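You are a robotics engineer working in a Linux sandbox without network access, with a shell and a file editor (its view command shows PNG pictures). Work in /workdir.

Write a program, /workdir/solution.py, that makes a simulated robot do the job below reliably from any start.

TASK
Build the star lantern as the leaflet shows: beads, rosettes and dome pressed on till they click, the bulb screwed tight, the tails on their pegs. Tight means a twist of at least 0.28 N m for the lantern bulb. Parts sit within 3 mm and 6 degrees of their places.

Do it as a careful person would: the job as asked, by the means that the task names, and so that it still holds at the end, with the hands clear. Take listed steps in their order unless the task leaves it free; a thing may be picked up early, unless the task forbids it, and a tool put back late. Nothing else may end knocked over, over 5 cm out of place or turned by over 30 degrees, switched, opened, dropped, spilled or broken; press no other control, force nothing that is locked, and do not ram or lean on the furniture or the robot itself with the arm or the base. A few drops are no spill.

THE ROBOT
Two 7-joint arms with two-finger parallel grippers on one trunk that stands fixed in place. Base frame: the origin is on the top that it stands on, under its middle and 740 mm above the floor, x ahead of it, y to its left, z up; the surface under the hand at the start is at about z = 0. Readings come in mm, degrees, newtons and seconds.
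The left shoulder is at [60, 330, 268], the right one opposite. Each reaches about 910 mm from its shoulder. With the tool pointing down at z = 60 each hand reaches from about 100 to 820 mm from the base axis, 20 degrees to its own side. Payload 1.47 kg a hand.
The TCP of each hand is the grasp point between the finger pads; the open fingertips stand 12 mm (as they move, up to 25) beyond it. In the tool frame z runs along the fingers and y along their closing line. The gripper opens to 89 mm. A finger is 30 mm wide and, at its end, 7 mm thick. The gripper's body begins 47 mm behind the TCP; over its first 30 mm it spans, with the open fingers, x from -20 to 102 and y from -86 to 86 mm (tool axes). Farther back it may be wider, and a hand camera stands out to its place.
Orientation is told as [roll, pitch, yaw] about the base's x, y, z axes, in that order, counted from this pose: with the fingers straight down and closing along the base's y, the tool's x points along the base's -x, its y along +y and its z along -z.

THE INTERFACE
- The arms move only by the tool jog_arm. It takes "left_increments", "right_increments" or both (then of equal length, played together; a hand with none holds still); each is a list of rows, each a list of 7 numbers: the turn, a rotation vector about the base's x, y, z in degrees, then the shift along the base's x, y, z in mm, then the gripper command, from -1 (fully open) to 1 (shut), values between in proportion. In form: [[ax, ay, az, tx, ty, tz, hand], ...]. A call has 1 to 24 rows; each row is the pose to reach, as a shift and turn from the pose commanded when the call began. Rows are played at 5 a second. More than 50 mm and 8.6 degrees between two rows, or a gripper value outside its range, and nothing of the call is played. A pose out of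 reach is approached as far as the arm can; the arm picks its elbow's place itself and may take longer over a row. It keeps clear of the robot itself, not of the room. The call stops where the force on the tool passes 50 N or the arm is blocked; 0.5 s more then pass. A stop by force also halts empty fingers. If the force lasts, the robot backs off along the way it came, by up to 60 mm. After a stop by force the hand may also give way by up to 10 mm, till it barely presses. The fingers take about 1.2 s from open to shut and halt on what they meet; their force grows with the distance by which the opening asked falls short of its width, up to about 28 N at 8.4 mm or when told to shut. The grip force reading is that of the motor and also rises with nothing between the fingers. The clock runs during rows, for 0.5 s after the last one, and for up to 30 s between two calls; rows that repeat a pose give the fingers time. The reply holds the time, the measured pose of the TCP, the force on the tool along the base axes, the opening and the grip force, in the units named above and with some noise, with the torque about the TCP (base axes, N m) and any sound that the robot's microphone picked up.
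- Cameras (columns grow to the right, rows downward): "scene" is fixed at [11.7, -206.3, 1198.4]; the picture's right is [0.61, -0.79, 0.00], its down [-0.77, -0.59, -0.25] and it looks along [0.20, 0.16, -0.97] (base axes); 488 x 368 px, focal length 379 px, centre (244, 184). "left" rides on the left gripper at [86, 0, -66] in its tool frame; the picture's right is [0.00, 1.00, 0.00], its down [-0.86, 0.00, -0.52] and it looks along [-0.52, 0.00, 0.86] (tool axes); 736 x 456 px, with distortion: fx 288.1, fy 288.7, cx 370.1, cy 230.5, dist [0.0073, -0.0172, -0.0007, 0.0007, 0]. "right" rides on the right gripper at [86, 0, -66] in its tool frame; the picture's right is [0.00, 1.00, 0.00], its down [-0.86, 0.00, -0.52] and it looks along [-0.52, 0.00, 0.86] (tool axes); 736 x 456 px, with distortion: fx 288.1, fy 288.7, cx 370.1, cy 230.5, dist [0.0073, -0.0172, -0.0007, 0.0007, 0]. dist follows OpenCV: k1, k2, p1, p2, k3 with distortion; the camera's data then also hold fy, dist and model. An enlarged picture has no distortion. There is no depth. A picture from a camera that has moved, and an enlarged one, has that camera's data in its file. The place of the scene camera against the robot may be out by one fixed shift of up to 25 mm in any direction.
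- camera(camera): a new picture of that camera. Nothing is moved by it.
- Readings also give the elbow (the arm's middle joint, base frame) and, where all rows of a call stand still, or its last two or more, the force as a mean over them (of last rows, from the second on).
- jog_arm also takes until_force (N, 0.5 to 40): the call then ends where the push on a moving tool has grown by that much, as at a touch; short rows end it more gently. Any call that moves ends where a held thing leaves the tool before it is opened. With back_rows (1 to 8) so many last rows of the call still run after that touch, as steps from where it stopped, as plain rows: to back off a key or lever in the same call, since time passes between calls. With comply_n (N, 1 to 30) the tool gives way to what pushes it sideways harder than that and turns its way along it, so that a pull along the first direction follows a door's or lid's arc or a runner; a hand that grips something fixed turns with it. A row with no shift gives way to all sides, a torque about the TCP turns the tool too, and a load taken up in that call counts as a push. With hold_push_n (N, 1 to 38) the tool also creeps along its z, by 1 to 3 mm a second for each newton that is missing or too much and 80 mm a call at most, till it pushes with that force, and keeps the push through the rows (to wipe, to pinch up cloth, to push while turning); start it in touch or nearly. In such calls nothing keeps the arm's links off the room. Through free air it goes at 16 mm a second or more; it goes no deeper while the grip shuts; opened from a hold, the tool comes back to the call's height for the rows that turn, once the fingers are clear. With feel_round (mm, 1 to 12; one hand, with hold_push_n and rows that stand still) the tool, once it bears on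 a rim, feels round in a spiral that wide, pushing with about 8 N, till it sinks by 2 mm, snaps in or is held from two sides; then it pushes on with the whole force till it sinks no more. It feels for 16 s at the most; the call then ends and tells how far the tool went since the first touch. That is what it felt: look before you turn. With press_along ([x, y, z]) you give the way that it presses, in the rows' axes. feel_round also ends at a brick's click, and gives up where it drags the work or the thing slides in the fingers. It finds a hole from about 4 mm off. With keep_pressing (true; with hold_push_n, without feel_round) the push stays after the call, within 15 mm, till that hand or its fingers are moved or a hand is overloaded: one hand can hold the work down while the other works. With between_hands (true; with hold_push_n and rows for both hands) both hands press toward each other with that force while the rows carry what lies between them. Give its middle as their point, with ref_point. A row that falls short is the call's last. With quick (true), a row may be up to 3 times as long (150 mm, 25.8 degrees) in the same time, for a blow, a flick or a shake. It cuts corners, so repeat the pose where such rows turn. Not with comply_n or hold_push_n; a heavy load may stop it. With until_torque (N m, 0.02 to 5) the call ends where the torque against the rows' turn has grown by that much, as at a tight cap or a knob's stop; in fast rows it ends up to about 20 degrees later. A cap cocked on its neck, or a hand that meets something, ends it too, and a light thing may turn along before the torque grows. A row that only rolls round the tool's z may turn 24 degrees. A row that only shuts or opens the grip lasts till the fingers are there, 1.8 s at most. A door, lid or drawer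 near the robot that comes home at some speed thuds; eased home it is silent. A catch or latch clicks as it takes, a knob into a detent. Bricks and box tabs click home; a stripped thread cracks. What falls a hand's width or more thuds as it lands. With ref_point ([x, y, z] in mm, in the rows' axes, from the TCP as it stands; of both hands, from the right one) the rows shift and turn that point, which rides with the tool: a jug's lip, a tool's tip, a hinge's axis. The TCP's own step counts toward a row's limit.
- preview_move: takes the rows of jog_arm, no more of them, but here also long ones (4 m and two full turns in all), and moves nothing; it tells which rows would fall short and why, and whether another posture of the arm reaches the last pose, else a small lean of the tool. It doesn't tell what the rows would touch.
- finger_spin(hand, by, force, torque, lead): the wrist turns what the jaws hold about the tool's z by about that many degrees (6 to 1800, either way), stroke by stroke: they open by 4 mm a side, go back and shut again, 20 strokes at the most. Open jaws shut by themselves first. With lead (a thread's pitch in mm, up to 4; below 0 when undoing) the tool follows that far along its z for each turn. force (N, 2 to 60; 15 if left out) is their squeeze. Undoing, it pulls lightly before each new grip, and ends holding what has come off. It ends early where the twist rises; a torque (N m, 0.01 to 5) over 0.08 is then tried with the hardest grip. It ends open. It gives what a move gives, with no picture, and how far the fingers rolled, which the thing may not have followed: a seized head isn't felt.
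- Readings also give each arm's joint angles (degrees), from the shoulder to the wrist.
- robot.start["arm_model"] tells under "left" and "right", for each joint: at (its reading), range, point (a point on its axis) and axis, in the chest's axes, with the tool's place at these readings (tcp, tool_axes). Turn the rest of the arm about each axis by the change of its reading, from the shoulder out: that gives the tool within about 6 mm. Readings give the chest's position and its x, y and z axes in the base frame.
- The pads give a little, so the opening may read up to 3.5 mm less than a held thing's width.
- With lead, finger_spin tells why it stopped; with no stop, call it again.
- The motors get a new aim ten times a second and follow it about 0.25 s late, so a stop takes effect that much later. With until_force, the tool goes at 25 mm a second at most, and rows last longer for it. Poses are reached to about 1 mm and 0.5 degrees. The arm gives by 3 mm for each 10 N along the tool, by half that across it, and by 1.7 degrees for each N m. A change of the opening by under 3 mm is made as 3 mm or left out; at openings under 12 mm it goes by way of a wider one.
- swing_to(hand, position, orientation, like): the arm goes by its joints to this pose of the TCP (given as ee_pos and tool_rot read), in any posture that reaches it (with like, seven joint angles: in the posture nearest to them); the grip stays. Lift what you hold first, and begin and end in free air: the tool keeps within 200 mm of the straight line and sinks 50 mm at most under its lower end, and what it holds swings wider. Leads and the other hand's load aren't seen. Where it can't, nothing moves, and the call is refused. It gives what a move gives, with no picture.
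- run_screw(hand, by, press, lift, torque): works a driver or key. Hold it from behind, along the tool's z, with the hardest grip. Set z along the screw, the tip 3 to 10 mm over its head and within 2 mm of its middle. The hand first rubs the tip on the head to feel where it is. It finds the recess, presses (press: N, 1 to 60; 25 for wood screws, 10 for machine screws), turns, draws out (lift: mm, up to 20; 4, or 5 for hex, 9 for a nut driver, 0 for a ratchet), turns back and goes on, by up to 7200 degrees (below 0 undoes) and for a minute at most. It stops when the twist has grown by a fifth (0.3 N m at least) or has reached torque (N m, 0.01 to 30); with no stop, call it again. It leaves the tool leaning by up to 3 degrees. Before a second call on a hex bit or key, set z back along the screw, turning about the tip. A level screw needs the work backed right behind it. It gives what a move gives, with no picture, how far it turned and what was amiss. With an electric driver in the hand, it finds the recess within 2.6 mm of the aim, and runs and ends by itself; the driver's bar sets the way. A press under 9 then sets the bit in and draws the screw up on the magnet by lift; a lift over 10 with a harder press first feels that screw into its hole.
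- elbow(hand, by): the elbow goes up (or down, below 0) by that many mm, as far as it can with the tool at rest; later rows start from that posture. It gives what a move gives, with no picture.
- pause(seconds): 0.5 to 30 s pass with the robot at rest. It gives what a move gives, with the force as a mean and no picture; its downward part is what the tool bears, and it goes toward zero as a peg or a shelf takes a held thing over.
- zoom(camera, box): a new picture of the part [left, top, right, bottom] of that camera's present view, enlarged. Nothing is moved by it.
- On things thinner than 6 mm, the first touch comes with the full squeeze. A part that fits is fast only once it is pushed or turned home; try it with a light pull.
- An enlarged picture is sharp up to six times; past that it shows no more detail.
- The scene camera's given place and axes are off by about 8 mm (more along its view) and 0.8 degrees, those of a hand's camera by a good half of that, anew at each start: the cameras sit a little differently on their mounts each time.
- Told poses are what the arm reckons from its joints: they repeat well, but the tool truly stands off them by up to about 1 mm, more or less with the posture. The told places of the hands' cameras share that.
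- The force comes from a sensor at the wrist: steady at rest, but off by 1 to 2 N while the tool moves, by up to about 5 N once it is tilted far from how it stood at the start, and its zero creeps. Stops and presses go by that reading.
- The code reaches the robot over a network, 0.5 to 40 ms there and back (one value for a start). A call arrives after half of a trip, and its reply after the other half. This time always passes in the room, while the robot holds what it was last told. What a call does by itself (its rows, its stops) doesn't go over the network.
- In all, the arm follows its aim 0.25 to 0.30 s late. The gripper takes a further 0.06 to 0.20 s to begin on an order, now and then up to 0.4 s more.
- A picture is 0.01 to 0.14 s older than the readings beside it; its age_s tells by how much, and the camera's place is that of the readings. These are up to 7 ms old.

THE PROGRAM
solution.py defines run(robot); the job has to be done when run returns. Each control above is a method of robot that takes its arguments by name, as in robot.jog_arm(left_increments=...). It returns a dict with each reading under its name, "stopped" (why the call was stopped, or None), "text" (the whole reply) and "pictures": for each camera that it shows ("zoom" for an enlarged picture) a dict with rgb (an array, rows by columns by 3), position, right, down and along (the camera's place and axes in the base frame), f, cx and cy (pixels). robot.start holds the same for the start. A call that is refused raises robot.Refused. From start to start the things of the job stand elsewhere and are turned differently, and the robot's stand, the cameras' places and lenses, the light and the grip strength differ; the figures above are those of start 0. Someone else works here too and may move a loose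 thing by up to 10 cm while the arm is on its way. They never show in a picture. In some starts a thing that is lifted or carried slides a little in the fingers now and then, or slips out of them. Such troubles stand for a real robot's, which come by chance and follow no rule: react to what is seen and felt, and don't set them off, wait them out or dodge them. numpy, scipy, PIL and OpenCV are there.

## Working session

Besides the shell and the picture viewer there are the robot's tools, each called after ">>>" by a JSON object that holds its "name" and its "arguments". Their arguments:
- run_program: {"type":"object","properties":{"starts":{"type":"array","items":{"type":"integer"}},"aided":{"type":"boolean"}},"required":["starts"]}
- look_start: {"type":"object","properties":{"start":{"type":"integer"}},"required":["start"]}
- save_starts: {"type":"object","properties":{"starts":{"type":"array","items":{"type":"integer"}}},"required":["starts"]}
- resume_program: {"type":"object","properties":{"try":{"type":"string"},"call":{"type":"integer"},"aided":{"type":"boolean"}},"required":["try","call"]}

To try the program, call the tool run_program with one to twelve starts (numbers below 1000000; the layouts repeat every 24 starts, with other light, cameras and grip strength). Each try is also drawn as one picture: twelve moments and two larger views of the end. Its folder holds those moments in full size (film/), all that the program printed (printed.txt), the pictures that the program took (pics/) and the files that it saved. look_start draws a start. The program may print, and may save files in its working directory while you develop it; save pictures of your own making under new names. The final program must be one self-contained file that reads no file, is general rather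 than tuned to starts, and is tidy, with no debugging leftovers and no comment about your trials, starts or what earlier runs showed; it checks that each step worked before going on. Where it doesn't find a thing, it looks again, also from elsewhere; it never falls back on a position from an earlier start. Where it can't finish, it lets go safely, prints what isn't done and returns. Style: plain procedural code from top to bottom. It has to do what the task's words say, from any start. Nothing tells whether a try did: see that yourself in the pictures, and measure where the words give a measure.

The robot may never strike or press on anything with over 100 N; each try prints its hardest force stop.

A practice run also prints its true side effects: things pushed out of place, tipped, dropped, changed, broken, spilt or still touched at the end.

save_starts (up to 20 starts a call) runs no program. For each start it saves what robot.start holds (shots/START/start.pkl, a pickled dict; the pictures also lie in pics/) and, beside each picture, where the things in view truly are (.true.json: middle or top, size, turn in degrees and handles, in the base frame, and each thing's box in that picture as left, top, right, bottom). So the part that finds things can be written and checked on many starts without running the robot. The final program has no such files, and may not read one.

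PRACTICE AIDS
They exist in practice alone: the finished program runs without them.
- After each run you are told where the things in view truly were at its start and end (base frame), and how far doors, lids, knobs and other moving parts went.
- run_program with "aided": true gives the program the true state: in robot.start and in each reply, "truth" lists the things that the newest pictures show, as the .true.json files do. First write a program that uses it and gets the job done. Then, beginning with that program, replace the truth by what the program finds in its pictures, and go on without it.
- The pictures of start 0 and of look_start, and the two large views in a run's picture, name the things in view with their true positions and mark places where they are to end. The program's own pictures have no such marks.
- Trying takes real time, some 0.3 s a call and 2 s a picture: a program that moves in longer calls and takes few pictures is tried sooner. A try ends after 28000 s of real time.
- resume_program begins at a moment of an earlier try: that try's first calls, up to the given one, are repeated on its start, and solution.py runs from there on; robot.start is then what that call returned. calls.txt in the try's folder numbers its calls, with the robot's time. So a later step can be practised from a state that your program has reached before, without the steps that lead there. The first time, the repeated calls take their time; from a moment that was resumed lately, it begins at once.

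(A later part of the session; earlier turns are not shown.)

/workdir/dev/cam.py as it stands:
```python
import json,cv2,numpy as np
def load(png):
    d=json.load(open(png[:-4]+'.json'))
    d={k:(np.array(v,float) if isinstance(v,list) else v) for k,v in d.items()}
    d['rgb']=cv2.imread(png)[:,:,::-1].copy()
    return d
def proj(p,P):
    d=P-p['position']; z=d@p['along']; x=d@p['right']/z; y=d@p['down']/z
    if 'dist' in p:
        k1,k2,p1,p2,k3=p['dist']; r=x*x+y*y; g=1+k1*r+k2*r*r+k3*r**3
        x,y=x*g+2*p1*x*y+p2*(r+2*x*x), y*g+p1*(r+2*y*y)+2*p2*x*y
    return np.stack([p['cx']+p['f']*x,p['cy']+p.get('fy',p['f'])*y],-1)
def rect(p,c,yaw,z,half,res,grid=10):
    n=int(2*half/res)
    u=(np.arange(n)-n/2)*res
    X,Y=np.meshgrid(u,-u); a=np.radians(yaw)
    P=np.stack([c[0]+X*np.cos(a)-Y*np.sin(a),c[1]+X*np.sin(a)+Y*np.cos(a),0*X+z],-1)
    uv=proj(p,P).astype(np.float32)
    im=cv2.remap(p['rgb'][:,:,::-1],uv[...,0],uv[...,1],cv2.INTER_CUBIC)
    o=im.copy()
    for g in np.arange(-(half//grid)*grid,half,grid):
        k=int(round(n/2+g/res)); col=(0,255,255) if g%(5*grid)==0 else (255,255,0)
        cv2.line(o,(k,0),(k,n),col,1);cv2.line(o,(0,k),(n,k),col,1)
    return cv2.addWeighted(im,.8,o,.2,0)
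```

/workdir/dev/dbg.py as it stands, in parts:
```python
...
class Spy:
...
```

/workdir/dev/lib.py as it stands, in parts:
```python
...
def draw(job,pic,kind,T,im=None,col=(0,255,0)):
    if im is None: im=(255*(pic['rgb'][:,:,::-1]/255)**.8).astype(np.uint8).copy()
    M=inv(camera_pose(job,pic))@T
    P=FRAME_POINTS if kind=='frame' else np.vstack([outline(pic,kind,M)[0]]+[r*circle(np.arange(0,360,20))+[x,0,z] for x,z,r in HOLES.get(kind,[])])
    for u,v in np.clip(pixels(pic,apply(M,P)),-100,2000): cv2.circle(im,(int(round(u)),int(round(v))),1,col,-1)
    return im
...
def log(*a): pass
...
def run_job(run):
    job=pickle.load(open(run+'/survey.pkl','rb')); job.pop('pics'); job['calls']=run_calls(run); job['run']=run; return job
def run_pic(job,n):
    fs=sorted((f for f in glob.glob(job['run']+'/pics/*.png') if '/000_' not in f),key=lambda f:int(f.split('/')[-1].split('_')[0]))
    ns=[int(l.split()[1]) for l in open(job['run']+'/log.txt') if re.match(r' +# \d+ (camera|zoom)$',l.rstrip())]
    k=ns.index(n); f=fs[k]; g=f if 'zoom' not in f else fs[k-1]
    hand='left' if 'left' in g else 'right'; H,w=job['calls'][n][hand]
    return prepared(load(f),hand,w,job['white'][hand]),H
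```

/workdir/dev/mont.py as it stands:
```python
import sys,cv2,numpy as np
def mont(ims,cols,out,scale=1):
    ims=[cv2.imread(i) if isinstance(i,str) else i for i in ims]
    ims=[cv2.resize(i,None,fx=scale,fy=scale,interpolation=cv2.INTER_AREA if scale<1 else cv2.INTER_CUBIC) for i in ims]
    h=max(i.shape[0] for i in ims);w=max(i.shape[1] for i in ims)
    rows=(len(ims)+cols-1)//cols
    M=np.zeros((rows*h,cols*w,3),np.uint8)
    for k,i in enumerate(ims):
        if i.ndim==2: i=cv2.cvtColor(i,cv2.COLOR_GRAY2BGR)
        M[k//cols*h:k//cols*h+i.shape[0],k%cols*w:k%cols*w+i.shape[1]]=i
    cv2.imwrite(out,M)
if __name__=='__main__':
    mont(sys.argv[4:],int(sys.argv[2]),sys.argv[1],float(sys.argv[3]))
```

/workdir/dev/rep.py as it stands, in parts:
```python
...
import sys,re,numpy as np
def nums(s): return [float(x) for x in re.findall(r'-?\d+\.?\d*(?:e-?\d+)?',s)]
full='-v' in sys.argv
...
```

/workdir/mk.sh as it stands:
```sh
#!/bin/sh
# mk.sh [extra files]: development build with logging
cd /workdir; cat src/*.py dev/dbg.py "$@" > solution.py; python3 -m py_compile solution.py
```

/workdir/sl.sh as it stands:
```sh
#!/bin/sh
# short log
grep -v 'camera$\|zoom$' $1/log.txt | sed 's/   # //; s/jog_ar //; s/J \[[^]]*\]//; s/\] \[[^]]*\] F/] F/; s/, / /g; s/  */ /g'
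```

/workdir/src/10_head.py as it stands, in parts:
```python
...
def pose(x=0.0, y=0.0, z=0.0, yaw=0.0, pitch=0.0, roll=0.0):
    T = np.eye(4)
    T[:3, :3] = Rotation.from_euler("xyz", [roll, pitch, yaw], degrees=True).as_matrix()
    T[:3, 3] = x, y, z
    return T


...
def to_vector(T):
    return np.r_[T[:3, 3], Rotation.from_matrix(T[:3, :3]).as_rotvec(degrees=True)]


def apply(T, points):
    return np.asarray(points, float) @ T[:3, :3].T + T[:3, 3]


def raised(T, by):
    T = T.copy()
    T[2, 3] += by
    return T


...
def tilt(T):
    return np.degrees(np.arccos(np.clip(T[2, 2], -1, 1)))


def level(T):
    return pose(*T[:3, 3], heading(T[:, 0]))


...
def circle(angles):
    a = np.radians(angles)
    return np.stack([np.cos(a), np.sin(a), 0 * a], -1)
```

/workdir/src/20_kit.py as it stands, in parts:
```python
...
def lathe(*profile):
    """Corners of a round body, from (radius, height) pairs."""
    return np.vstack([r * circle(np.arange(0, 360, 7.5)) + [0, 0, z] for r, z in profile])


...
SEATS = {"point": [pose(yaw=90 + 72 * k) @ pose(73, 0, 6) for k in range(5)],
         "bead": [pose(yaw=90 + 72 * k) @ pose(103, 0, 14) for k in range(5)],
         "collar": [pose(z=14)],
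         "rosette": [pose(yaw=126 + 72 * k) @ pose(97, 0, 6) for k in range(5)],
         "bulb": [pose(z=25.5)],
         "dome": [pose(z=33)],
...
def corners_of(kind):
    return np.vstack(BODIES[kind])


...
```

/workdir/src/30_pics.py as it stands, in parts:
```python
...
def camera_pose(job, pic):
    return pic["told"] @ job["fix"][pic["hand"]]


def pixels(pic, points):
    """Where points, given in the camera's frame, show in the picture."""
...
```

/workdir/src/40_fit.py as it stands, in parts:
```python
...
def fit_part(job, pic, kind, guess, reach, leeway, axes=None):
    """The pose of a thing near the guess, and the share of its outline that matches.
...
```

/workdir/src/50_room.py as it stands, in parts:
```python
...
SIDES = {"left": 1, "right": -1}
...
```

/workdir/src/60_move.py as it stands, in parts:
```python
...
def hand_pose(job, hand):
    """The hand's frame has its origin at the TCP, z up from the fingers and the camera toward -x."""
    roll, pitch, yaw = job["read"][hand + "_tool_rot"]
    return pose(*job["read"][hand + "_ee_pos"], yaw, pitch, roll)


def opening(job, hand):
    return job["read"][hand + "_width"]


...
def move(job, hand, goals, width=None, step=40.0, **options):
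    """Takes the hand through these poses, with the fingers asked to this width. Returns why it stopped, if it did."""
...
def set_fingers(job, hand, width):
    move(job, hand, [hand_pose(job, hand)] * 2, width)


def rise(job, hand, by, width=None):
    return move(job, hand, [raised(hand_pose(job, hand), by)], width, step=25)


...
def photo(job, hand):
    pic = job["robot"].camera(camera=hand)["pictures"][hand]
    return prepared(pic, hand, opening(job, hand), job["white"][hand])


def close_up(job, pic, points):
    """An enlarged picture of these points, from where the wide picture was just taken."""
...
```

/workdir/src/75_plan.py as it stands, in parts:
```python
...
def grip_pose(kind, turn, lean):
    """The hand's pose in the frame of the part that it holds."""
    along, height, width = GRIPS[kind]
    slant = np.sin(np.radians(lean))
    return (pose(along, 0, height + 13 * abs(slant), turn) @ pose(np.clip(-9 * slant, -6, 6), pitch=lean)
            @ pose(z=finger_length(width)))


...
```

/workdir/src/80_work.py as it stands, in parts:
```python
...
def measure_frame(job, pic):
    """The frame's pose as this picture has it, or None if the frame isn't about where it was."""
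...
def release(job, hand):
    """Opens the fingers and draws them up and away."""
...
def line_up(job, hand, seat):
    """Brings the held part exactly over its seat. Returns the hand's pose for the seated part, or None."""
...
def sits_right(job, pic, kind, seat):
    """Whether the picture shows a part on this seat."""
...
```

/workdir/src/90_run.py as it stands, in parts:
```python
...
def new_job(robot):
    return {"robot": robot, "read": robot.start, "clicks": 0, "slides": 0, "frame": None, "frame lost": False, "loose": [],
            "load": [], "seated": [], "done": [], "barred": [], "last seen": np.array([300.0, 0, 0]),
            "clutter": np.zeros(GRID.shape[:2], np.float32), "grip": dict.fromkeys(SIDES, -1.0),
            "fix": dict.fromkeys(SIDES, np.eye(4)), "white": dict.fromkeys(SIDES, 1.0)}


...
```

```bash
cd /workdir; grep -h calib runs/027_start{72,74,75,77,80,81,88,89}/log.txt runs/026*/log.txt | cut -c1-135; grep 'PLAN bead' runs/027_start74/log.txt | head -3; grep -E '# (182|193) ' runs/027_start74/log.txt; cat > dev/t32.py <<'E'
from lib import *
job=run_job('/workdir/runs/027_start74'); j2=pickle.load(open('/workdir/runs/027_start74/after_point.pkl','rb')); job.update(frame=j2['frame'],seated=j2['seated'])
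ims=[]
for n in (180,191):
    pic,H=run_pic(job,n); z,_=run_pic(job,n+1); T=H@inv(grip_pose('bead',0,0)); job['load']=[dict(kind='bead',pose=T)]
    F=measure_frame(job,pic); T,m=fit_part(job,z,'bead',T,[1.5,1.5,0,0,0,0],[2,1.5,1.3,.5,2,.01],H); print(F[:3,3],T[:3,3],(inv(H)@T)[:3,3],m)
    im=draw(job,pic,'frame',F); im2=draw(job,z,'bead',T)
    for p,i in((pic,im),(z,im2)):
      for S in SEATS['bead']:
        for u,v in pixels(p,apply(inv(camera_pose(job,p))@F@S,lathe((2.5,9),(3,0))[::4])): cv2.circle(i,(int(round(u)),int(round(v))),0 if p is pic else 1,(255,0,0),-1)
    ims+=[im,im2]
mont(ims,2,'/workdir/pics/a.png',1)
E
cd dev; python3 t32.py
```

```text
calib [ 291.94 -189.77   -0.43 -175.72   -0.26   -0.74   -2.06    0.02    0.08    0.1     0.42    1.64   -0.23    0.37    0.04    0.24]
calib [ 283.34 -195.65   -0.12  173.12    4.79   -0.37    1.19   -0.06    0.38    0.72   -2.19    6.33   10.41    0.51    0.12   -0.74]
calib [ 361.98 -224.72   -0.52  -90.     -0.81    2.56    3.7     0.11    0.18    0.84   -1.72    0.19    5.75   -0.22   -0.     -0.14]
calib [266.22 243.04   0.05  92.92  -1.49  -4.74   0.28  -0.23   0.09   0.36  -0.35  -1.03  -7.76   0.11  -0.55  -0.16] [0.1  0.18 0.24
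calib [384.55 381.    -0.47 -87.93  -3.95   1.97   5.61   0.09  -0.2   -0.01   0.67  -0.77  -1.68   0.33   0.32  -0.47] [0.24 0.25 0.17
calib [ 283.49 -223.77   -0.09  180.24    0.29   -0.63    5.78   -0.01    0.51   -0.04   -0.66   -4.33    2.88   -0.02   -0.07   -0.26]
calib [ 380.87 -154.39   -0.74    1.36   -5.31    0.03    4.81   -0.28   -0.05   -0.07    4.55    1.21   -1.45    0.08    0.27   -0.31]
calib [ 346.63 -206.12   -0.39  -91.86    9.59   -1.51    8.22    0.46    0.12   -0.12    2.35   -6.99    1.04   -0.53    0.46    0.06]
calib [ 380.86 -105.6    -0.13  -87.77   -2.23    4.31    5.22   -0.15    0.28   -0.44    5.79   -0.5    -3.83   -0.35   -0.54    0.36]
calib [ 341.34 -210.8    -0.39  -89.89    3.09    0.76    5.08   -0.04   -0.23   -0.01    1.14    4.53   -6.39    0.15    0.35   -0.12]
PLAN bead 2.45 right [ 545.01 -480.38] lean 0.0 0 seat 2 None
PLAN bead 2.65 right [ 515.37 -541.37] lean 0.0 0 seat 1 None
PLAN bead 2.86 left [310.71 -20.26] lean 0.0 0 seat 3 None
   # 182 t341 jog_ar r  [376.5, -239.2, 55.0] [0.3, 0.1, 169.8] F [0.5, -0.3, 0.0] Tz 0.01 w 18.7 28.1 J [ 0 -6 17  3] 
   # 193 t365 jog_ar r  [381.5, -239.6, 54.8] [0.4, 0.1, 170.1] F [0.2, -0.8, -0.2] Tz 0.01 w 18.7 27.5 J [ 0 -5 16  2] 
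[ 283.69 -195.88    0.  ] [ 378.17 -240.15   33.85] [ -0.59  -0.41 -27.25] 0.9716981132075472
[ 289.28 -196.13    0.01] [ 382.85 -239.83   33.  ] [ -0.31  -0.18 -27.  ] 0.9813084112149533
```

View /workdir/pics/a.png

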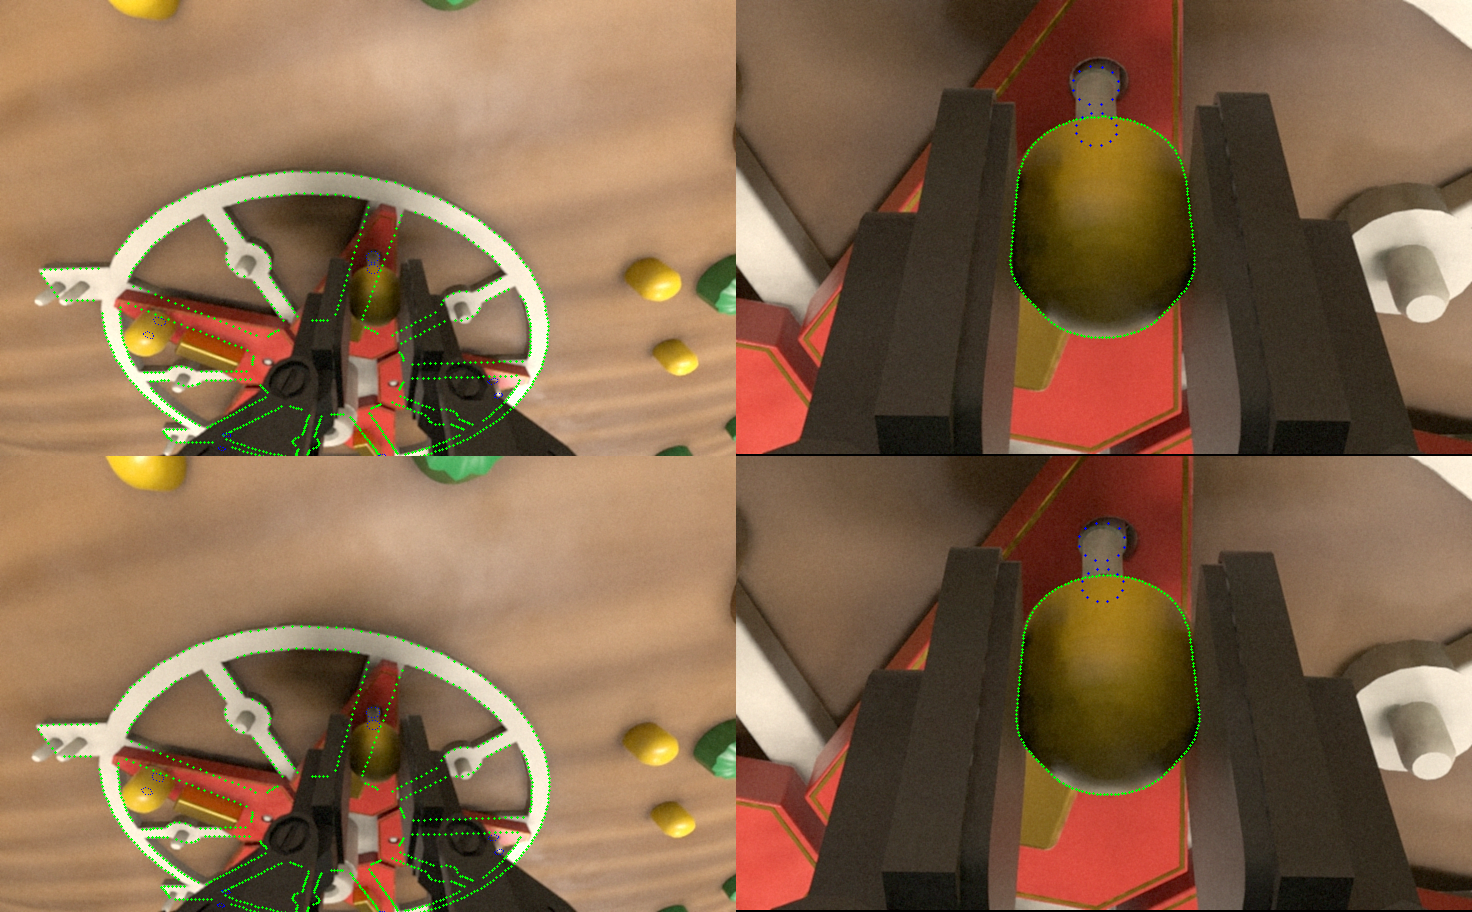

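```bash
cd /workdir; cat > dev/t33.py <<'E'
from lib import *
def nums(s): return np.array([float(x) for x in re.findall(r'-?\d+\.?\d*(?:e-?\d+)?',s)])
K=sys.argv[1]
for r in sys.argv[2:]:
    kind=None; out=[]
    for l in open(r+'/log.txt'):
        w=l.split()
        m=re.match(r' +# (\d+) t\d+ \S+ (l|r) .*?\[([-\d., ]+)\] \[([-\d., ]+)\] F (\[[^]]*\]).* w ([-\d.]+) ([-\d.]+)',l)
        if m:
            H=pose(*eval(m.group(3)),*eval(m.group(4))[::-1]); hand=m.group(2)
            if kind==K and zp is None and float(m.group(7))>20: zp=H[2,3]
        if w[0]=='PLAN':
            kind=w[1]; held=0; zp=None; new=True
        if kind!=K: continue
        if w[0]=='held': held=held+nums(l)[:3]; new=True
        if w[0] in('touch','felt'):
            d=nums(l); e=level(H)[:3,:3].T@d
            if new: out.append('\n  %s t%.0f zp%.1f h(%.1f %.1f %.1f)'%(hand,tilt(H),zp,*held)); new=False
            out.append('%s(%.1f %.1f|%.0f)'%(w[0][0].replace('t',''),*e))
    print(r[-7:],' '.join(out).replace('0.','.'))
E
cd dev; python3 t33.py bead ../runs/027_start{72,74,75,77,88,89}
```

```text
start72 
  r t0 zp27.2 h(-.4 -.2 .5) (-.1 .2|2) 
  r t0 zp27.9 h(1.1 .4 .5) (-.1 .0|8) (-.6 -.3|6) f(-2.0 -1.6|1) 
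  r t0 zp26.9 h(-.2 -.6 .3) (-.1 .5|2) 
  r t0 zp27.1 h(.2 -.5 .6) (-.2 -.1|9) (-.3 -.0|9) f(-1.5 .2|8) 
  r t0 zp27.1 h(.4 -.7 .5) (-.5 .5|9) (-.1 .3|9) f(1.8 -5.6|2) 
  r t14 zp29.4 h(1.3 .2 -.2) (-.2 -.0|1)
start74 
  r t0 zp27.5 h(.0 -.0 .3) (-.5 .0|2) 
  r t0 zp27.1 h(-.6 -.4 .2) (.9 -.2|9) (-.2 -.5|9) f(-3.4 .1|9) 
  r t0 zp27.1 h(-.4 -.2 .7) (-.4 .2|9) (-.2 -.2|9) f(.6 -2.2|9) 
  r t0 zp27.1 h(-.6 -.5 .3) (.3 -.6|9) (.0 -.5|9) f(2.2 .9|9) 
  l t0 zp27.3 h(.1 -.1 -.1) (-.4 .3|1) 
  r t0 zp27.4 h(-.2 .2 .4) (-.6 .4|9) (-.6 .9|9) f(.1 1.1|2) 
  l t0 zp28.5 h(-.5 .3 -.9) (-.1 .2|2) 
  r t14 zp3.0 h(.9 .2 -.2) (-.0 .1|2)
start75 
  r t0 zp27.7 h(-.1 -.7 .1) (-.9 .5|9) (-.9 .6|9) f(1.7 -1.5|9) 
  r t0 zp27.7 h(-.1 -.6 .4) (-.6 -.3|2) 
  r t0 zp27.5 h(.9 -.5 .1) (-.3 -.1|2) 
  r t14 zp3.0 h(.7 -.5 -.5) (.1 .1|9) (-.4 .0|8) f(-2.0 .3|7) 
  r t14 zp3.0 h(1.2 -.5 -.2) (-.2 -.1|2) 
  l t0 zp27.6 h(-.2 .1 -.2) (.2 -.2|2) 
  r t0 zp27.5 h(1.0 .1 -.1) (.3 -.4|2)
start77 
  l t0 zp27.6 h(.7 .2 .2) (-.4 .4|2) 
  l t0 zp27.5 h(.3 -.2 .5) (-.8 .4|9) (-.9 .4|9) f(1.6 -.9|9) 
  l t0 zp27.5 h(.0 .1 .5) (-.2 .4|2) 
  r t0 zp27.4 h(.1 -.3 .5) (-.9 .5|7) (-.2 -.0|2) 
  l t14 zp29.4 h(.2 -.1 -.5) (-.9 .2|9) (-1.1 -.1|9) f(-1.6 1.4|1) 
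  l t14 zp3.2 h(.4 -.1 -.4) (-.6 -.3|9) (-.6 -.3|9) f(6.0 3.9|5) 
  l t22 zp3.2 h(1.2 -.4 -1.1) (.6 .1|11) (.4 .0|11) f(11.9 -4.4|5) 
  l t27 zp3.2 h(2.3 -.4 -1.2) (.1 -.3|12) (-.3 -.1|11) f(9.0 -2.1|3)
start88 
  r t0 zp28.0 h(.0 .4 -.5) (-.0 .6|2) 
  r t0 zp27.8 h(.4 .3 -.5) (.1 -.1|2) 
  r t0 zp27.7 h(-.1 -.4 -.3) (.1 .2|2) 
  r t7 zp28.7 h(.7 -.6 -.2) (-.5 .7|2) 
  l t0 zp28.3 h(-.6 .1 -.7) (-.4 .5|8) (-.1 .1|8) f(-2.7 1.4|8) 
  l t0 zp28.3 h(-.3 .3 -.7) (.2 .2|8) (-.2 .4|8) f(-1.9 3.0|7) 
  l t0 zp28.3 h(-.2 .1 -1.0) (-.2 -.4|8) (-.2 -1.0|7) f(.9 -.2|7) 
  l t7 zp28.7 h(1.2 -.2 .6) (.4 -.4|6) (.3 -.6|2)
start89 
  r t0 zp28.0 h(.7 -.4 -.7) (-.6 .2|2) 
  r t0 zp27.7 h(-.5 .5 -.7) (-.0 -.3|8) (-.2 -.7|8) f(1.3 1.5|8) 
  r t0 zp27.7 h(-.6 .5 -.6) (.4 .4|7) (.0 -.0|2) 
  r t0 zp28.2 h(.4 .5 -.7) (-.9 -.9|8) (-.4 -1.1|8) f(-2.9 .1|6) 
  r t0 zp28.2 h(2.4 1.0 -1.1) (-.1 -.2|7) (-.1 -.3|7) f(-2.1 -2.9|7) 
  r t0 zp28.2 h(1.1 -.6 1.1) (.0 .1|5) (.6 -.2|1) 
  r t0 zp27.7 h(.5 .4 -.0) (-.3 .3|2) 
  r t0 zp27.3 h(.3 -.7 -.1) (.1 .4|9) (.1 .4|8) f(1.9 -2.3|8) 
  r t0 zp27.3 h(.0 -.7 -.0) (-.3 .8|8) (-.4 .1|8) f(2.2 1.2|7) 
  r t0 zp27.3 h(-.4 -.9 .1) (.4 -.1|1)
```

```bash
cd /workdir; sed -n '/# 25[2-9] /,/# 277 /p' runs/027_start77/log.txt | grep -v 'camera$\|zoom$' | sed 's/   # //; s/jog_ar //; s/, / /g; s/  */ /g' | cut -c1-210; ./sl.sh runs/027_start77 | sed -n '/^338 /,/^347 /p' | cut -c1-350; grep -A1 -E '# (312|313|320|327) ' runs/027_start77/log.txt | cut -c1-200
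```

```text
frame [ 0.13 -1.08 -0.02 -0.04 -0.04 0.04] 1.0
held bead [ 0.22 -0.05 -0.51] tilt 1.05 0.9
254 t470 l [234.4 338.4 58.1] [-0.3 -13.8 131.0] F [1.1 0.3 -0.2] Tz 0.03 w 18.7 28.5 J [ 9 -36 -3 -15] 
255 t471 l {'until_force': 4} [235.2 337.8 53.2] [-0.3 -13.7 131.0] F [1.2 0.6 0.5] Tz 0.02 w 18.7 28.0 J [ 9 -34 -3 -15] stopped in row 4: FORCE
touch [ 0.45 -0.77 8.83]
256 t472 l {'until_force': 8} [235.6 337.8 53.0] [-0.3 -13.8 131.0] F [0.6 0.5 1.7] Tz 0.02 w 18.7 27.8 J [ 9 -34 -3 -15] stopped in row 3: FORCE
touch [ 0.85 -0.77 8.63]
257 t484 l {'hold_push_n': 9 'feel_round': 3} [234.7 336.4 45.6] [0.6 -12.8 129.5] F [1.1 0.5 0.6] Tz -0.02 w 18.7 27.9 J [ 9 -32 -4 -15] the left tool went since the first touch: [-1.0 -1.8 -7.0] | stopped in 
felt [-0.05 -2.17 1.23]
258 t486 l {'until_force': 24} [235.9 336.0 45.3] [0.7 -12.4 129.3] F [2.2 -1.1 2.6] Tz -0.02 w 18.7 27.8 J [ 9 -32 -4 -15] stopped in row 9: FORCE
pressed [ 1.15 -2.57 0.93]
259 t487 l [234.9 336.9 44.9] [0.6 -12.9 129.8] F [1.1 0.7 0.0] Tz 0.04 w 30.7 0.1 J [ 8 -32 -4 -15] 
260 t489 l [234.8 336.3 105.0] [0.5 -12.8 129.8] F [1.1 0.2 -0.3] Tz 0.01 w 30.7 0.1 J [ 11 -47 -4 -12] 
frame [-4.04 -2.72 0.03 -0.05 0.01 0.64] 0.99
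sits bead 4 [0.79 0.16 0. 0. 0. 0. ] 0.78 0.91
262 t492 l [282.4 294.3 190.1] [0.1 -0.1 129.9] F [0.3 0.0 -0.2] Tz -0.01 w 88.8 0.2 J [ 15 -51 -5 -4] 
263 t493 swing_ l [234.1 170.7 190.6] [-0.1 0.0 89.9] F [0.3 -0.2 -0.3] Tz -0.01 w 88.8 0.0 J [ 42 -48 0 0] 
264 t495 l [233.9 275.9 131.9] [0.2 -25.2 90.1] F [1.6 -0.2 -0.4] Tz 0.1 w 88.8 0.0 J [ 34 -42 6 -15] 
frame [-0.66 -0.07 0.13 -0.04 -0.05 0.1 ] 0.98
sits bead 4 [ 1.48 -0.96 -0. 0. -0. -0. ] 0.85 0.89
266 t498 l [235.4 170.7 189.9] [-0.2 0.2 90.1] F [0.3 0.2 -0.3] Tz -0.02 w 0.0 22.4 J [ 41 -48 0 0] 
267 t500 swing_ l [298.8 345.3 190.2] [0.1 -0.3 -173.1] F [0.2 -0.2 -0.3] Tz -0.02 w 0.0 22.6 J [ -3 -47 0 0] 
268 t502 l [239.4 336.8 76.6] [0.0 -13.8 -173.1] F [0.7 0.7 0.2] Tz 0.01 w 0.0 22.9 J [ -2 -33 0 0] 
269 t503 l [239.5 336.9 76.7] [0.0 -13.7 -173.1] F [1.0 0.7 0.1] Tz 0.01 w 0.0 22.8 J [ -2 -34 0 0] 
270 t506 l {'until_force': 4} [241.4 337.3 57.2] [0.0 -13.7 -173.1] F [0.6 0.7 0.7] Tz 0.0 w 0.0 21.8 J [ -2 -28 0 0] stopped in row 9: FORCE
271 t509 l {'until_force': 34} [242.9 337.7 56.7] [0.0 -13.4 -173.1] F [0.7 0.8 2.6] Tz 0.02 w 0.0 21.9 J [ -2 -28 0 0] stopped in row 14: FORCE
272 t510 l [240.4 337.2 116.1] [0.1 -13.9 -173.2] F [0.4 0.9 -0.1] Tz 0.01 w 0.0 23.0 J [ -2 -40 0 0] 
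273 t512 l [240.7 337.3 76.0] [-0.4 -14.1 -173.0] F [0.7 0.8 -0.1] Tz 0.02 w 0.0 22.7 J [ -2 -32 0 0] 
274 t513 l [240.9 337.3 76.1] [-0.3 -14.1 -173.0] F [0.8 0.7 0.2] Tz 0.01 w 0.0 22.3 J [ -2 -33 0 0] 
275 t515 l {'until_force': 4} [240.9 338.1 57.2] [0.1 -14.0 -172.7] F [0.7 0.9 0.9] Tz 0.01 w 0.0 22.2 J [ -3 -28 0 0] stopped in row 9: FORCE
276 t518 l {'until_force': 34} [243.8 338.4 56.5] [0.1 -13.5 -172.7] F [0.4 0.9 2.8] Tz 0.02 w 0.0 21.9 J [ -3 -28 0 0] stopped in row 13: FORCE
277 t520 l [242.4 338.7 115.8] [0.1 -13.6 -172.7] F [0.7 0.4 0.1] Tz -0.01 w 0.0 22.1 J [ -3 -40 0 0] 
338 t645 l [327.7 323.7 80.8] F [0.4 0.0 -0.8] Tz -0.02 w 49.9 27.2 
339 t648 l [278.9 239.1 79.4] F [0.2 0.0 -0.6] Tz -0.01 w 49.9 27.0 
frame [ 0.24 -0.24 0.22 -0.02 -0.02 -0.04] 0.99
held collar [-1.01 -0.15 0.15] tilt 0.05 0.9
342 t649 l [277.7 239.4 73.7] F [0.3 0.0 -0.8] Tz -0.01 w 49.9 26.8 
343 t652 l {'until_force': 4} [278.6 238.9 42.2] F [0.0 0.1 -0.4] Tz -0.02 w 49.9 27.2 stops so far: 1 the hardest at 50 N | stopped in row 13: the force on the tool passed its limit at 50 N (the readings are from after the stop)
touch [ 0.76 -0.25 0.21]
344 t654 l [278.7 238.9 42.2] F [0.2 -0.1 0.0] Tz -0.02 w 61.9 0.0 stops so far: 1 the hardest at 50 N
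345 t655 l [278.0 238.6 102.1] F [0.3 -0.1 -0.4] Tz -0.02 w 61.9 0.1 stops so far: 1 the hardest at 50 N
frame [ 0. -0.14 0.08 -0.01 -0.02 -0.01] 0.99
sits collar 0 [ 0.12 -0.2 -0. -0. 0. 0. ] 0.87 0.78
PLAN rosette 9.96 right [ 461.36 -129.71] lean 0.0 0 seat 2 None
347 t659 l [278.9 238.3 189.9] F [0.3 -0.1 -0.3] Tz -0.01 w 88.8 0.0 stops so far: 1 the hardest at 50 N
   # 312 t590 jog_ar l {'until_force': 4} [190.8, 226.1, 54.3] [0.0, -27.0, 170.1] F [1.1, 1.0, 0.9] Tz 0.09 w 18.5 27.8 J [ 38 -17 -11   6] stopped in row 3: FORCE
touch [-0.09  0.28 11.51]
   # 313 t591 jog_ar l {'until_force': 8} [191.2, 225.9, 54.1] [0.0, -27.0, 170.1] F [1.5, 1.0, 1.9] Tz 0.08 w 18.5 27.9 J [ 38 -17 -11   6] stopped in row 3: FORCE
touch [ 0.31  0.08 11.31]
--
   # 320 camera
frame [-0.02  0.22 -0.01 -0.04 -0.03  0.05] 1.0
--
   # 327 t620 jog_ar l  [180.7, 226.9, 76.3] [0.1, -14.1, 139.0] F [1.5, 0.3, -0.3] Tz 0.04 w 0.0 23.1 J [ 44 -40  -4  -3] 
   # 328 t623 jog_ar l {'until_force': 4} [181.8, 226.4, 57.1] [0.1, -14.1, 139.0] F [0.9, 0.4, 0.6] Tz 0.01 w 0.0 21.6 J [ 44 -35  -4  -3] stopped in row 9: FORCE
```

```bash
cd /workdir; sed -n '255,263p' runs/027_start77/calls.txt | cut -c1-120; cat > dev/embed.py <<'E'
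import sys,pickle,zlib,base64
j=pickle.load(open(sys.argv[1],'rb')); j.pop('pics',None)
open('/workdir/dev/jobx.py','w').write('import zlib,base64\nJOB=%r\ndef old_job(robot):\n    job=new_job(Spy(robot)); job.update(_pk.loads(zlib.decompress(base64.b64decode(JOB)))); job["robot"].job=job\n    for h in SIDES: job["grip"][h]=1-2*min(opening(job,h),89)/89\n    return job\n'%base64.b64encode(zlib.compress(pickle.dumps(j))))
E
python3 dev/embed.py runs/027_start77/after_point.pkl; cat > dev/x9.py <<'E'
def run(robot):
    job=old_job(robot); hand='left'
    pic=photo(job,hand); job['frame']=pose(5,-3)@job['frame']; F=measure_frame(job,pic); print(F[:3,3])
    S=job['frame']@SEATS['bead'][4]; close_up(job,pic,apply(S,corners_of('bead')))
    H=S@pose(z=29); H=pose(*H[:3,3],-173)@pose(pitch=-14)@pose(z=24.2)
    move(job,hand,[raised(H,40),raised(H,10)],0); set_fingers(job,hand,0)
    move(job,hand,[raised(H,-14)],step=2,until_force=4)
    def show(t): r=job['read']; print(t,r['left_ee_pos'],r['left_tool_rot'],r['left_wrist_force'],r['left_wrist_torque'],job['clicks'],r['stopped'])
    show('touch')
    for k in range(10):
        f=np.array(job['read']['left_wrist_force'])
        if f[2]>36 or job['clicks']: break
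        move(job,hand,[pose(*(f[:2]-[.7,.7])*.2,-1.5)@hand_pose(job,hand)]*2); show(k)
    rise(job,hand,60); pic=photo(job,hand); print(measure_frame(job,pic)[:3,3]); close_up(job,pic,apply(S,corners_of('bead')))
E
./mk.sh dev/jobx.py dev/x9.py
```

```text
255 470.9 s jog_arm
256 472.0 s jog_arm
257 483.5 s jog_arm
258 485.9 s jog_arm
259 487.4 s jog_arm
260 488.8 s jog_arm
261 488.8 s camera
262 491.8 s jog_arm
263 493.1 s swing_to
```

>>> {"name": "resume_program", "arguments": {"try": "027_start77", "call": 260}}

```text
start 77: the program ran to its end; ended at 509 s after 18 calls; force stops 0; side effects: none; picture: runs/028_start77/film.png
truly, at the start (base frame, mm): lantern frame middle [269.0, 244.0, 21.0], turned 93.0 degrees; red star point middle [312.0, 489.0, 10.0], turned 169.0 degrees; red star point middle [116.0, 584.0, 10.0], turned 161.0 degrees; red star point middle [181.0, 473.0, 10.0], turned -83.0 degrees; red star point middle [112.0, 719.0, 10.0], turned 20.0 degrees; red star point middle [475.0, 445.0, 10.0], turned -179.0 degrees; blue collar middle [513.0, 593.0, 9.0], turned -50.0 degrees; pink lantern tail middle [307.0, 628.0, 7.0], turned 66.0 degrees; pink lantern tail middle [404.0, 759.0, 7.0], turned -71.0 degrees; yellow bead middle [236.0, 60.0, 9.0], turned -131.0 degrees; green rosette middle [162.0, -13.0, 9.0], turned -117.0 degrees; yellow bead middle [524.0, 5.0, 9.0], turned 83.0 degrees; green rosette middle [461.0, -130.0, 9.0], turned 59.0 degrees; yellow bead middle [487.0, 186.0, 9.0], turned 79.0 degrees; green rosette middle [298.0, -152.0, 9.0], turned -113.0 degrees; yellow bead middle [480.0, -181.0, 9.0], turned -179.0 degrees
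truly, at the end (base frame, mm): lantern frame middle [275.0, 242.0, 21.0], turned 94.0 degrees; red star point middle [253.0, 165.0, 16.0], turned -105.0 degrees; red star point middle [331.0, 293.0, 16.0], turned 40.0 degrees; red star point middle [193.0, 236.0, 16.0], turned -176.0 degrees; red star point middle [338.0, 200.0, 16.0], turned -32.0 degrees; red star point middle [243.0, 314.0, 16.0], turned 113.0 degrees; blue collar middle [513.0, 593.0, 9.0], turned -50.0 degrees; pink lantern tail middle [307.0, 628.0, 7.0], turned 66.0 degrees; pink lantern tail middle [404.0, 759.0, 7.0], turned -71.0 degrees; green rosette middle [162.0, -13.0, 9.0], turned -117.0 degrees; yellow bead middle [351.0, 308.0, 23.0], turned -146.0 degrees; green rosette middle [461.0, -130.0, 9.0], turned 59.0 degrees; yellow bead middle [233.0, 338.0, 24.0], turned 170.0 degrees; yellow bead middle [480.0, -181.0, 9.0], turned -179.0 degrees; green rosette middle [600.0, -56.0, 9.0], turned -81.0 degrees; yellow bead middle [247.0, 142.0, 23.0], turned 1.0 degrees
[272.41 241.91  -0.25]
touch [240.7, 338.5, 57.4] [0.1, -13.9, -173.1] [0.7, 0.7, 1.4] [-0.08, 0.12, 0.0] 0 stopped in row 12 (left hand): the force on the tool changed by as much as was asked; the commanded pose now lies on the row's line, as far along as the tool got
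0 [240.7, 338.1, 57.2] [-0.2, -14.4, -173.0] [0.8, 1.1, 2.9] [-0.11, 0.09, 0.01] 0 None
1 [241.7, 338.5, 56.7] [-0.1, -14.1, -173.1] [1.1, 0.7, 5.7] [-0.12, 0.12, 0.02] 0 None
2 [242.7, 339.0, 56.4] [0.0, -14.0, -173.1] [0.2, -0.1, 9.6] [-0.17, 0.12, 0.03] 0 None
3 [242.6, 338.8, 56.4] [-0.1, -14.0, -173.0] [-0.1, 1.1, 14.1] [-0.11, 0.15, 0.02] 0 None
4 [243.0, 338.9, 56.4] [-0.1, -14.0, -173.0] [-1.4, 1.9, 15.3] [-0.12, 0.17, 0.04] 0 None
5 [243.2, 339.0, 56.3] [-0.1, -14.1, -173.0] [-3.5, 1.8, 22.4] [-0.12, 0.23, -0.01] 0 None
6 [243.1, 339.1, 56.2] [0.0, -14.0, -173.1] [-3.0, -0.4, 24.8] [-0.22, 0.2, 0.05] 0 None
7 [242.9, 339.1, 56.0] [-0.1, -13.9, -173.1] [-3.8, 0.6, 30.5] [-0.14, 0.27, 0.01] 0 None
8 [243.0, 339.0, 56.0] [-0.1, -14.0, -173.1] [-4.6, 0.5, 33.9] [-0.13, 0.36, 0.01] 0 None
9 [242.8, 339.1, 56.0] [0.0, -13.8, -173.1] [-3.7, -1.4, 35.9] [-0.19, 0.33, 0.04] 0 None
[272.45 242.1    0.22]
```

```bash
cd /workdir/dev; ls ../runs/028_start77/pics; python3 -c "
from lib import *
fs=sorted(glob.glob('/workdir/runs/028_start77/pics/*zoom*.png'))
job=run_job('/workdir/runs/027_start77')
p=run_pic(job,265)[0]['rgb'][...,::-1]; q=run_pic(job,253)[0]['rgb'][...,::-1]
mont([cv2.imread(f) for f in fs]+[p.copy(),q.copy()],2,'/workdir/pics/a.png',.8)"; grep -E '# 257 ' ../runs/027_start77/log.txt
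```

```text
300_left.json
300_left.png
301_zoom.json
301_zoom.png
317_left.json
317_left.png
318_zoom.json
318_zoom.png
   # 257 t484 jog_ar l {'hold_push_n': 9, 'feel_round': 3} [234.7, 336.4, 45.6] [0.6, -12.8, 129.5] F [1.1, 0.5, 0.6] Tz -0.02 w 18.7 27.9 J [  9 -32  -4 -15] the left tool went since the first touch: [-1.0, -1.8, -7.0] | stopped in row 3: it sank and bears again, or is held from two sides
```

View /workdir/pics/a.png

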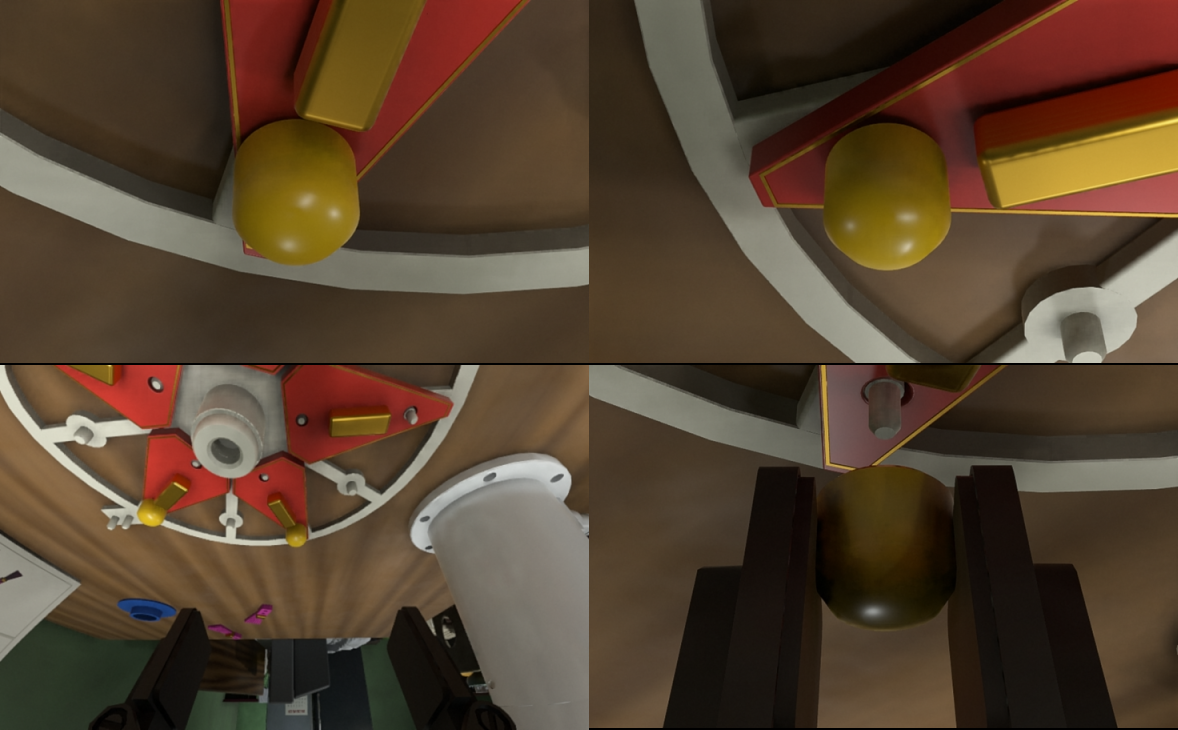

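```bash
cd /workdir; cat > dev/x9.py <<'E'
def run(robot):
    job=old_job(robot); hand='left'
    def show(t): r=job['read']; print(t,r['left_ee_pos'],r['left_tool_rot'],r['left_wrist_force'],r['left_width'],job['clicks'],bool(r['stopped']))
    pic=photo(job,hand); job['frame']=pose(5,-3)@job['frame']; F=measure_frame(job,pic); print(F[:3,3])
    S=job['frame']@SEATS['bead'][4]; g=grip_pose('bead',0,-14)
    z=close_up(job,pic,apply(S,corners_of('bead'))); T,m=fit_part(job,z,'bead',S,[2,2,2,0,0,0],[2,2,2,3,3,.01]); print('bead',to_vector(inv(F@SEATS['bead'][4])@T),m)
    H=pose(*S[:3,3],131)@pose(z=1)@g
    move(job,hand,[raised(H,30),H],32); set_fingers(job,hand,0); show('grip')
    for k in range(4): rise(job,hand,5); show('up')
    job['load']=[dict(kind='bead',pose=S,held=inv(g))]
    H=line_up(job,hand,4); print('H',H[:3,3])
    for dx,dy in [(0,0),(1,0),(-1,0),(.5,.9),(-.5,-.9),(-.5,.9),(.5,-.9),(2,0),(-2,0)]:
        G=pose(*level(H)[:3,:3]@[dx,dy,0])@H
        move(job,hand,[raised(G,12)]*2); move(job,hand,[raised(G,-3)],step=2,until_force=4); print(dx,dy,level(H)[:3,:3].T@(hand_pose(job,hand)-H)[:3,3])
        if hand_pose(job,hand)[2,3]<H[2,3]+3.5: break
    else: return
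    for k in range(10):
        f=np.array(job['read']['left_wrist_force'])
        if f[2]>24 or job['clicks']: break
        move(job,hand,[pose(*(f[:2]-[.7,.7])*.2,-2)@hand_pose(job,hand)]*2); show(k)
    release(job,hand); print(sits_right(job,photo(job,hand),'bead',4))
E
./mk.sh dev/jobx.py dev/x9.py
```

```text
(no output)
```

>>> {"name": "resume_program", "arguments": {"try": "027_start77", "call": 260}}

```text
start 77: the program ran to its end; ended at 512 s after 22 calls; force stops 0; side effects: none; picture: runs/029_start77/film.png
truly, at the start (base frame, mm): lantern frame middle [269.0, 244.0, 21.0], turned 93.0 degrees; red star point middle [312.0, 489.0, 10.0], turned 169.0 degrees; red star point middle [116.0, 584.0, 10.0], turned 161.0 degrees; red star point middle [181.0, 473.0, 10.0], turned -83.0 degrees; red star point middle [112.0, 719.0, 10.0], turned 20.0 degrees; red star point middle [475.0, 445.0, 10.0], turned -179.0 degrees; blue collar middle [513.0, 593.0, 9.0], turned -50.0 degrees; pink lantern tail middle [307.0, 628.0, 7.0], turned 66.0 degrees; pink lantern tail middle [404.0, 759.0, 7.0], turned -71.0 degrees; yellow bead middle [236.0, 60.0, 9.0], turned -131.0 degrees; green rosette middle [162.0, -13.0, 9.0], turned -117.0 degrees; yellow bead middle [524.0, 5.0, 9.0], turned 83.0 degrees; green rosette middle [461.0, -130.0, 9.0], turned 59.0 degrees; yellow bead middle [487.0, 186.0, 9.0], turned 79.0 degrees; green rosette middle [298.0, -152.0, 9.0], turned -113.0 degrees; yellow bead middle [480.0, -181.0, 9.0], turned -179.0 degrees
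truly, at the end (base frame, mm): lantern frame middle [276.0, 242.0, 21.0], turned 94.0 degrees; red star point middle [253.0, 165.0, 16.0], turned -105.0 degrees; red star point middle [332.0, 292.0, 16.0], turned 40.0 degrees; red star point middle [194.0, 236.0, 16.0], turned -176.0 degrees; red star point middle [339.0, 199.0, 16.0], turned -33.0 degrees; red star point middle [244.0, 315.0, 16.0], turned 112.0 degrees; blue collar middle [513.0, 593.0, 9.0], turned -50.0 degrees; pink lantern tail middle [307.0, 628.0, 7.0], turned 66.0 degrees; pink lantern tail middle [404.0, 759.0, 7.0], turned -71.0 degrees; green rosette middle [162.0, -13.0, 9.0], turned -117.0 degrees; yellow bead middle [352.0, 307.0, 23.0], turned -146.0 degrees; green rosette middle [461.0, -130.0, 9.0], turned 59.0 degrees; yellow bead middle [235.0, 338.0, 23.0], turned 155.0 degrees; yellow bead middle [480.0, -181.0, 9.0], turned -179.0 degrees; green rosette middle [600.0, -56.0, 9.0], turned -81.0 degrees; green rosette middle [184.0, -114.0, 9.0], turned -43.0 degrees
[272.41 241.92  -0.25]
bead [-0.26 -0.1   1.9   0.21  0.67  0.  ] 0.7888888888888889
grip [236.4, 334.8, 45.1] [0.3, -13.8, 130.7] [0.1, 1.1, 1.5] 18.7 0 False
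up [236.7, 335.3, 49.9] [0.4, -13.8, 130.8] [-0.2, 0.0, -0.3] 18.7 0 False
up [237.2, 335.2, 55.1] [0.0, -14.2, 130.9] [1.2, 0.3, -0.3] 18.7 0 False
up [237.1, 335.3, 59.5] [0.1, -14.2, 130.9] [1.1, 0.2, -0.4] 18.7 0 False
up [236.9, 335.2, 65.2] [0.1, -14.2, 130.9] [1.1, 0.2, -0.4] 18.7 0 False
H [237.01 333.68  43.84]
0 0 [-0.16 -0.36  7.16]
1 0 [ 0.74 -0.37  1.06]
0 [237.1, 334.5, 44.7] [0.2, -14.1, 116.9] [-1.4, 0.9, 6.4] 18.7 0 False
1 [237.4, 334.4, 44.5] [0.2, -14.3, 116.9] [-3.7, 1.4, 13.4] 18.7 0 False
2 [237.0, 334.7, 43.5] [0.1, -14.1, 116.9] [-2.7, 1.7, 15.4] 18.7 1 False
True
```

```bash
cd /workdir; cat > dev/x9.py <<'E'
def run(robot):
    job=old_job(robot); hand='left'
    def show(t): r=job['read']; print(t,r['left_ee_pos'],r['left_wrist_force'],job['clicks'],end=' | ')
    pic=photo(job,hand); job['frame']=pose(5,-3)@job['frame']; F=measure_frame(job,pic)
    S=job['frame']@SEATS['bead'][4]; g=grip_pose('bead',0,-14)
    H=pose(*S[:3,3],131)@pose(z=1)@g
    move(job,hand,[raised(H,30),H],32); set_fingers(job,hand,0); rise(job,hand,20)
    job['load']=[dict(kind='bead',pose=S,held=inv(g))]
    for a in (90,270,180,0):
      H=line_up(job,hand,4); print('\nH',H[:3,3],job['load'][0]['held'][:3,3],end=' ')
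      for r in (3,2.4,1.8,1.2,.6,0,-.6,-1.2):
        G=pose(*level(H)[:3,:3]@(r*circle(a)+[.8,0,0]))@H
        move(job,hand,[raised(G,12)]*3+[raised(G,-3)],step=2,until_force=4); e=level(H)[:3,:3].T@(hand_pose(job,hand)-H)[:3,3]; print('(%.1f %.1f|%.1f)'%tuple(e),end=' ')
        if e[2]<3.5: break
      if a: rise(job,hand,18)
    release(job,hand); sits_right(job,photo(job,hand),'bead',4)
    S=job['frame']@SEATS['bead'][4]; H=S@pose(z=29); H=pose(*H[:3,3],131)@pose(pitch=-14)@pose(z=24.2)
    move(job,hand,[raised(H,40),raised(H,10)],0); set_fingers(job,hand,0)
    move(job,hand,[raised(H,-14)],step=2,until_force=4); print()
    for k in range(10):
        f=np.array(job['read']['left_wrist_force'])
        if f[2]>30 or job['clicks']: break
        move(job,hand,[pose(*(f[:2]-[.7,.7])*.2,-2)@hand_pose(job,hand)]*2); show(k)
    rise(job,hand,40)
E
./mk.sh dev/jobx.py dev/x9.py
```

```text
(no output)
```

>>> {"name": "resume_program", "arguments": {"try": "027_start77", "call": 260}}

```text
start 77: the program ran to its end; ended at 572 s after 56 calls; force stops 0; side effects: none; picture: runs/030_start77/film.png
truly, at the start (base frame, mm): lantern frame middle [269.0, 244.0, 21.0], turned 93.0 degrees; red star point middle [312.0, 489.0, 10.0], turned 169.0 degrees; red star point middle [116.0, 584.0, 10.0], turned 161.0 degrees; red star point middle [181.0, 473.0, 10.0], turned -83.0 degrees; red star point middle [112.0, 719.0, 10.0], turned 20.0 degrees; red star point middle [475.0, 445.0, 10.0], turned -179.0 degrees; blue collar middle [513.0, 593.0, 9.0], turned -50.0 degrees; pink lantern tail middle [307.0, 628.0, 7.0], turned 66.0 degrees; pink lantern tail middle [404.0, 759.0, 7.0], turned -71.0 degrees; yellow bead middle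 [236.0, 60.0, 9.0], turned -131.0 degrees; green rosette middle [162.0, -13.0, 9.0], turned -117.0 degrees; yellow bead middle [524.0, 5.0, 9.0], turned 83.0 degrees; green rosette middle [461.0, -130.0, 9.0], turned 59.0 degrees; yellow bead middle [487.0, 186.0, 9.0], turned 79.0 degrees; green rosette middle [298.0, -152.0, 9.0], turned -113.0 degrees; yellow bead middle [480.0, -181.0, 9.0], turned -179.0 degrees
truly, at the end (base frame, mm): lantern frame middle [276.0, 243.0, 21.0], turned 94.0 degrees; red star point middle [253.0, 166.0, 16.0], turned -105.0 degrees; red star point middle [332.0, 292.0, 16.0], turned 40.0 degrees; red star point middle [194.0, 237.0, 16.0], turned -176.0 degrees; red star point middle [244.0, 315.0, 16.0], turned 112.0 degrees; blue collar middle [513.0, 593.0, 9.0], turned -50.0 degrees; pink lantern tail middle [307.0, 628.0, 7.0], turned 66.0 degrees; pink lantern tail middle [404.0, 759.0, 7.0], turned -71.0 degrees; green rosette middle [162.0, -13.0, 9.0], turned -117.0 degrees; yellow bead middle [352.0, 308.0, 23.0], turned -146.0 degrees; green rosette middle [461.0, -130.0, 9.0], turned 59.0 degrees; yellow bead middle [235.0, 338.0, 24.0], turned 167.0 degrees; yellow bead middle [480.0, -181.0, 9.0], turned -179.0 degrees; green rosette middle [600.0, -56.0, 9.0], turned -81.0 degrees; green rosette middle [184.0, -114.0, 9.0], turned -43.0 degrees; lantern bulb middle [528.0, -71.0, 23.0], turned -123.0 degrees

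H [236.1  333.41  44.09] [ -3.03  -0.   -30.35] (-0.2 2.6|7.8) (1.0 2.6|6.9) (1.1 1.8|6.3) (0.9 1.3|1.2) 
H [235.43 332.79  44.05] [ -2.75   0.24 -30.39] (-0.4 -3.6|9.3) (1.2 -1.4|7.0) (0.9 -2.3|1.3) 
H [237.27 333.56  44.17] [ -2.98   0.35 -30.4 ] (-2.8 -0.2|7.8) (-1.5 -0.0|7.9) (-0.0 0.3|6.5) (-1.0 0.5|7.3) (0.3 -0.4|0.8) 
H [238.99 334.05  44.05] [ -2.71   0.17 -30.37] (4.3 0.0|7.8) (2.4 -0.4|6.5) (2.4 0.0|6.0) (2.4 -0.1|6.0) (1.4 0.7|8.6) (0.6 -0.7|8.9) (0.9 0.3|8.8) (-1.0 -0.5|9.1) 
0 [240.3, 333.4, 61.4] [0.1, 0.8, 5.5] 0 | 1 [240.8, 333.1, 61.1] [-0.5, 2.7, 10.4] 0 | 2 [241.3, 333.1, 61.0] [-2.0, 2.6, 17.8] 0 | 3 [242.2, 333.3, 61.2] [-2.1, 1.1, 20.7] 0 | 4 [242.5, 333.4, 61.1] [-0.1, 2.9, 22.6] 0 | 5 [243.6, 333.6, 61.0] [-2.6, 3.5, 30.5] 0 |
```

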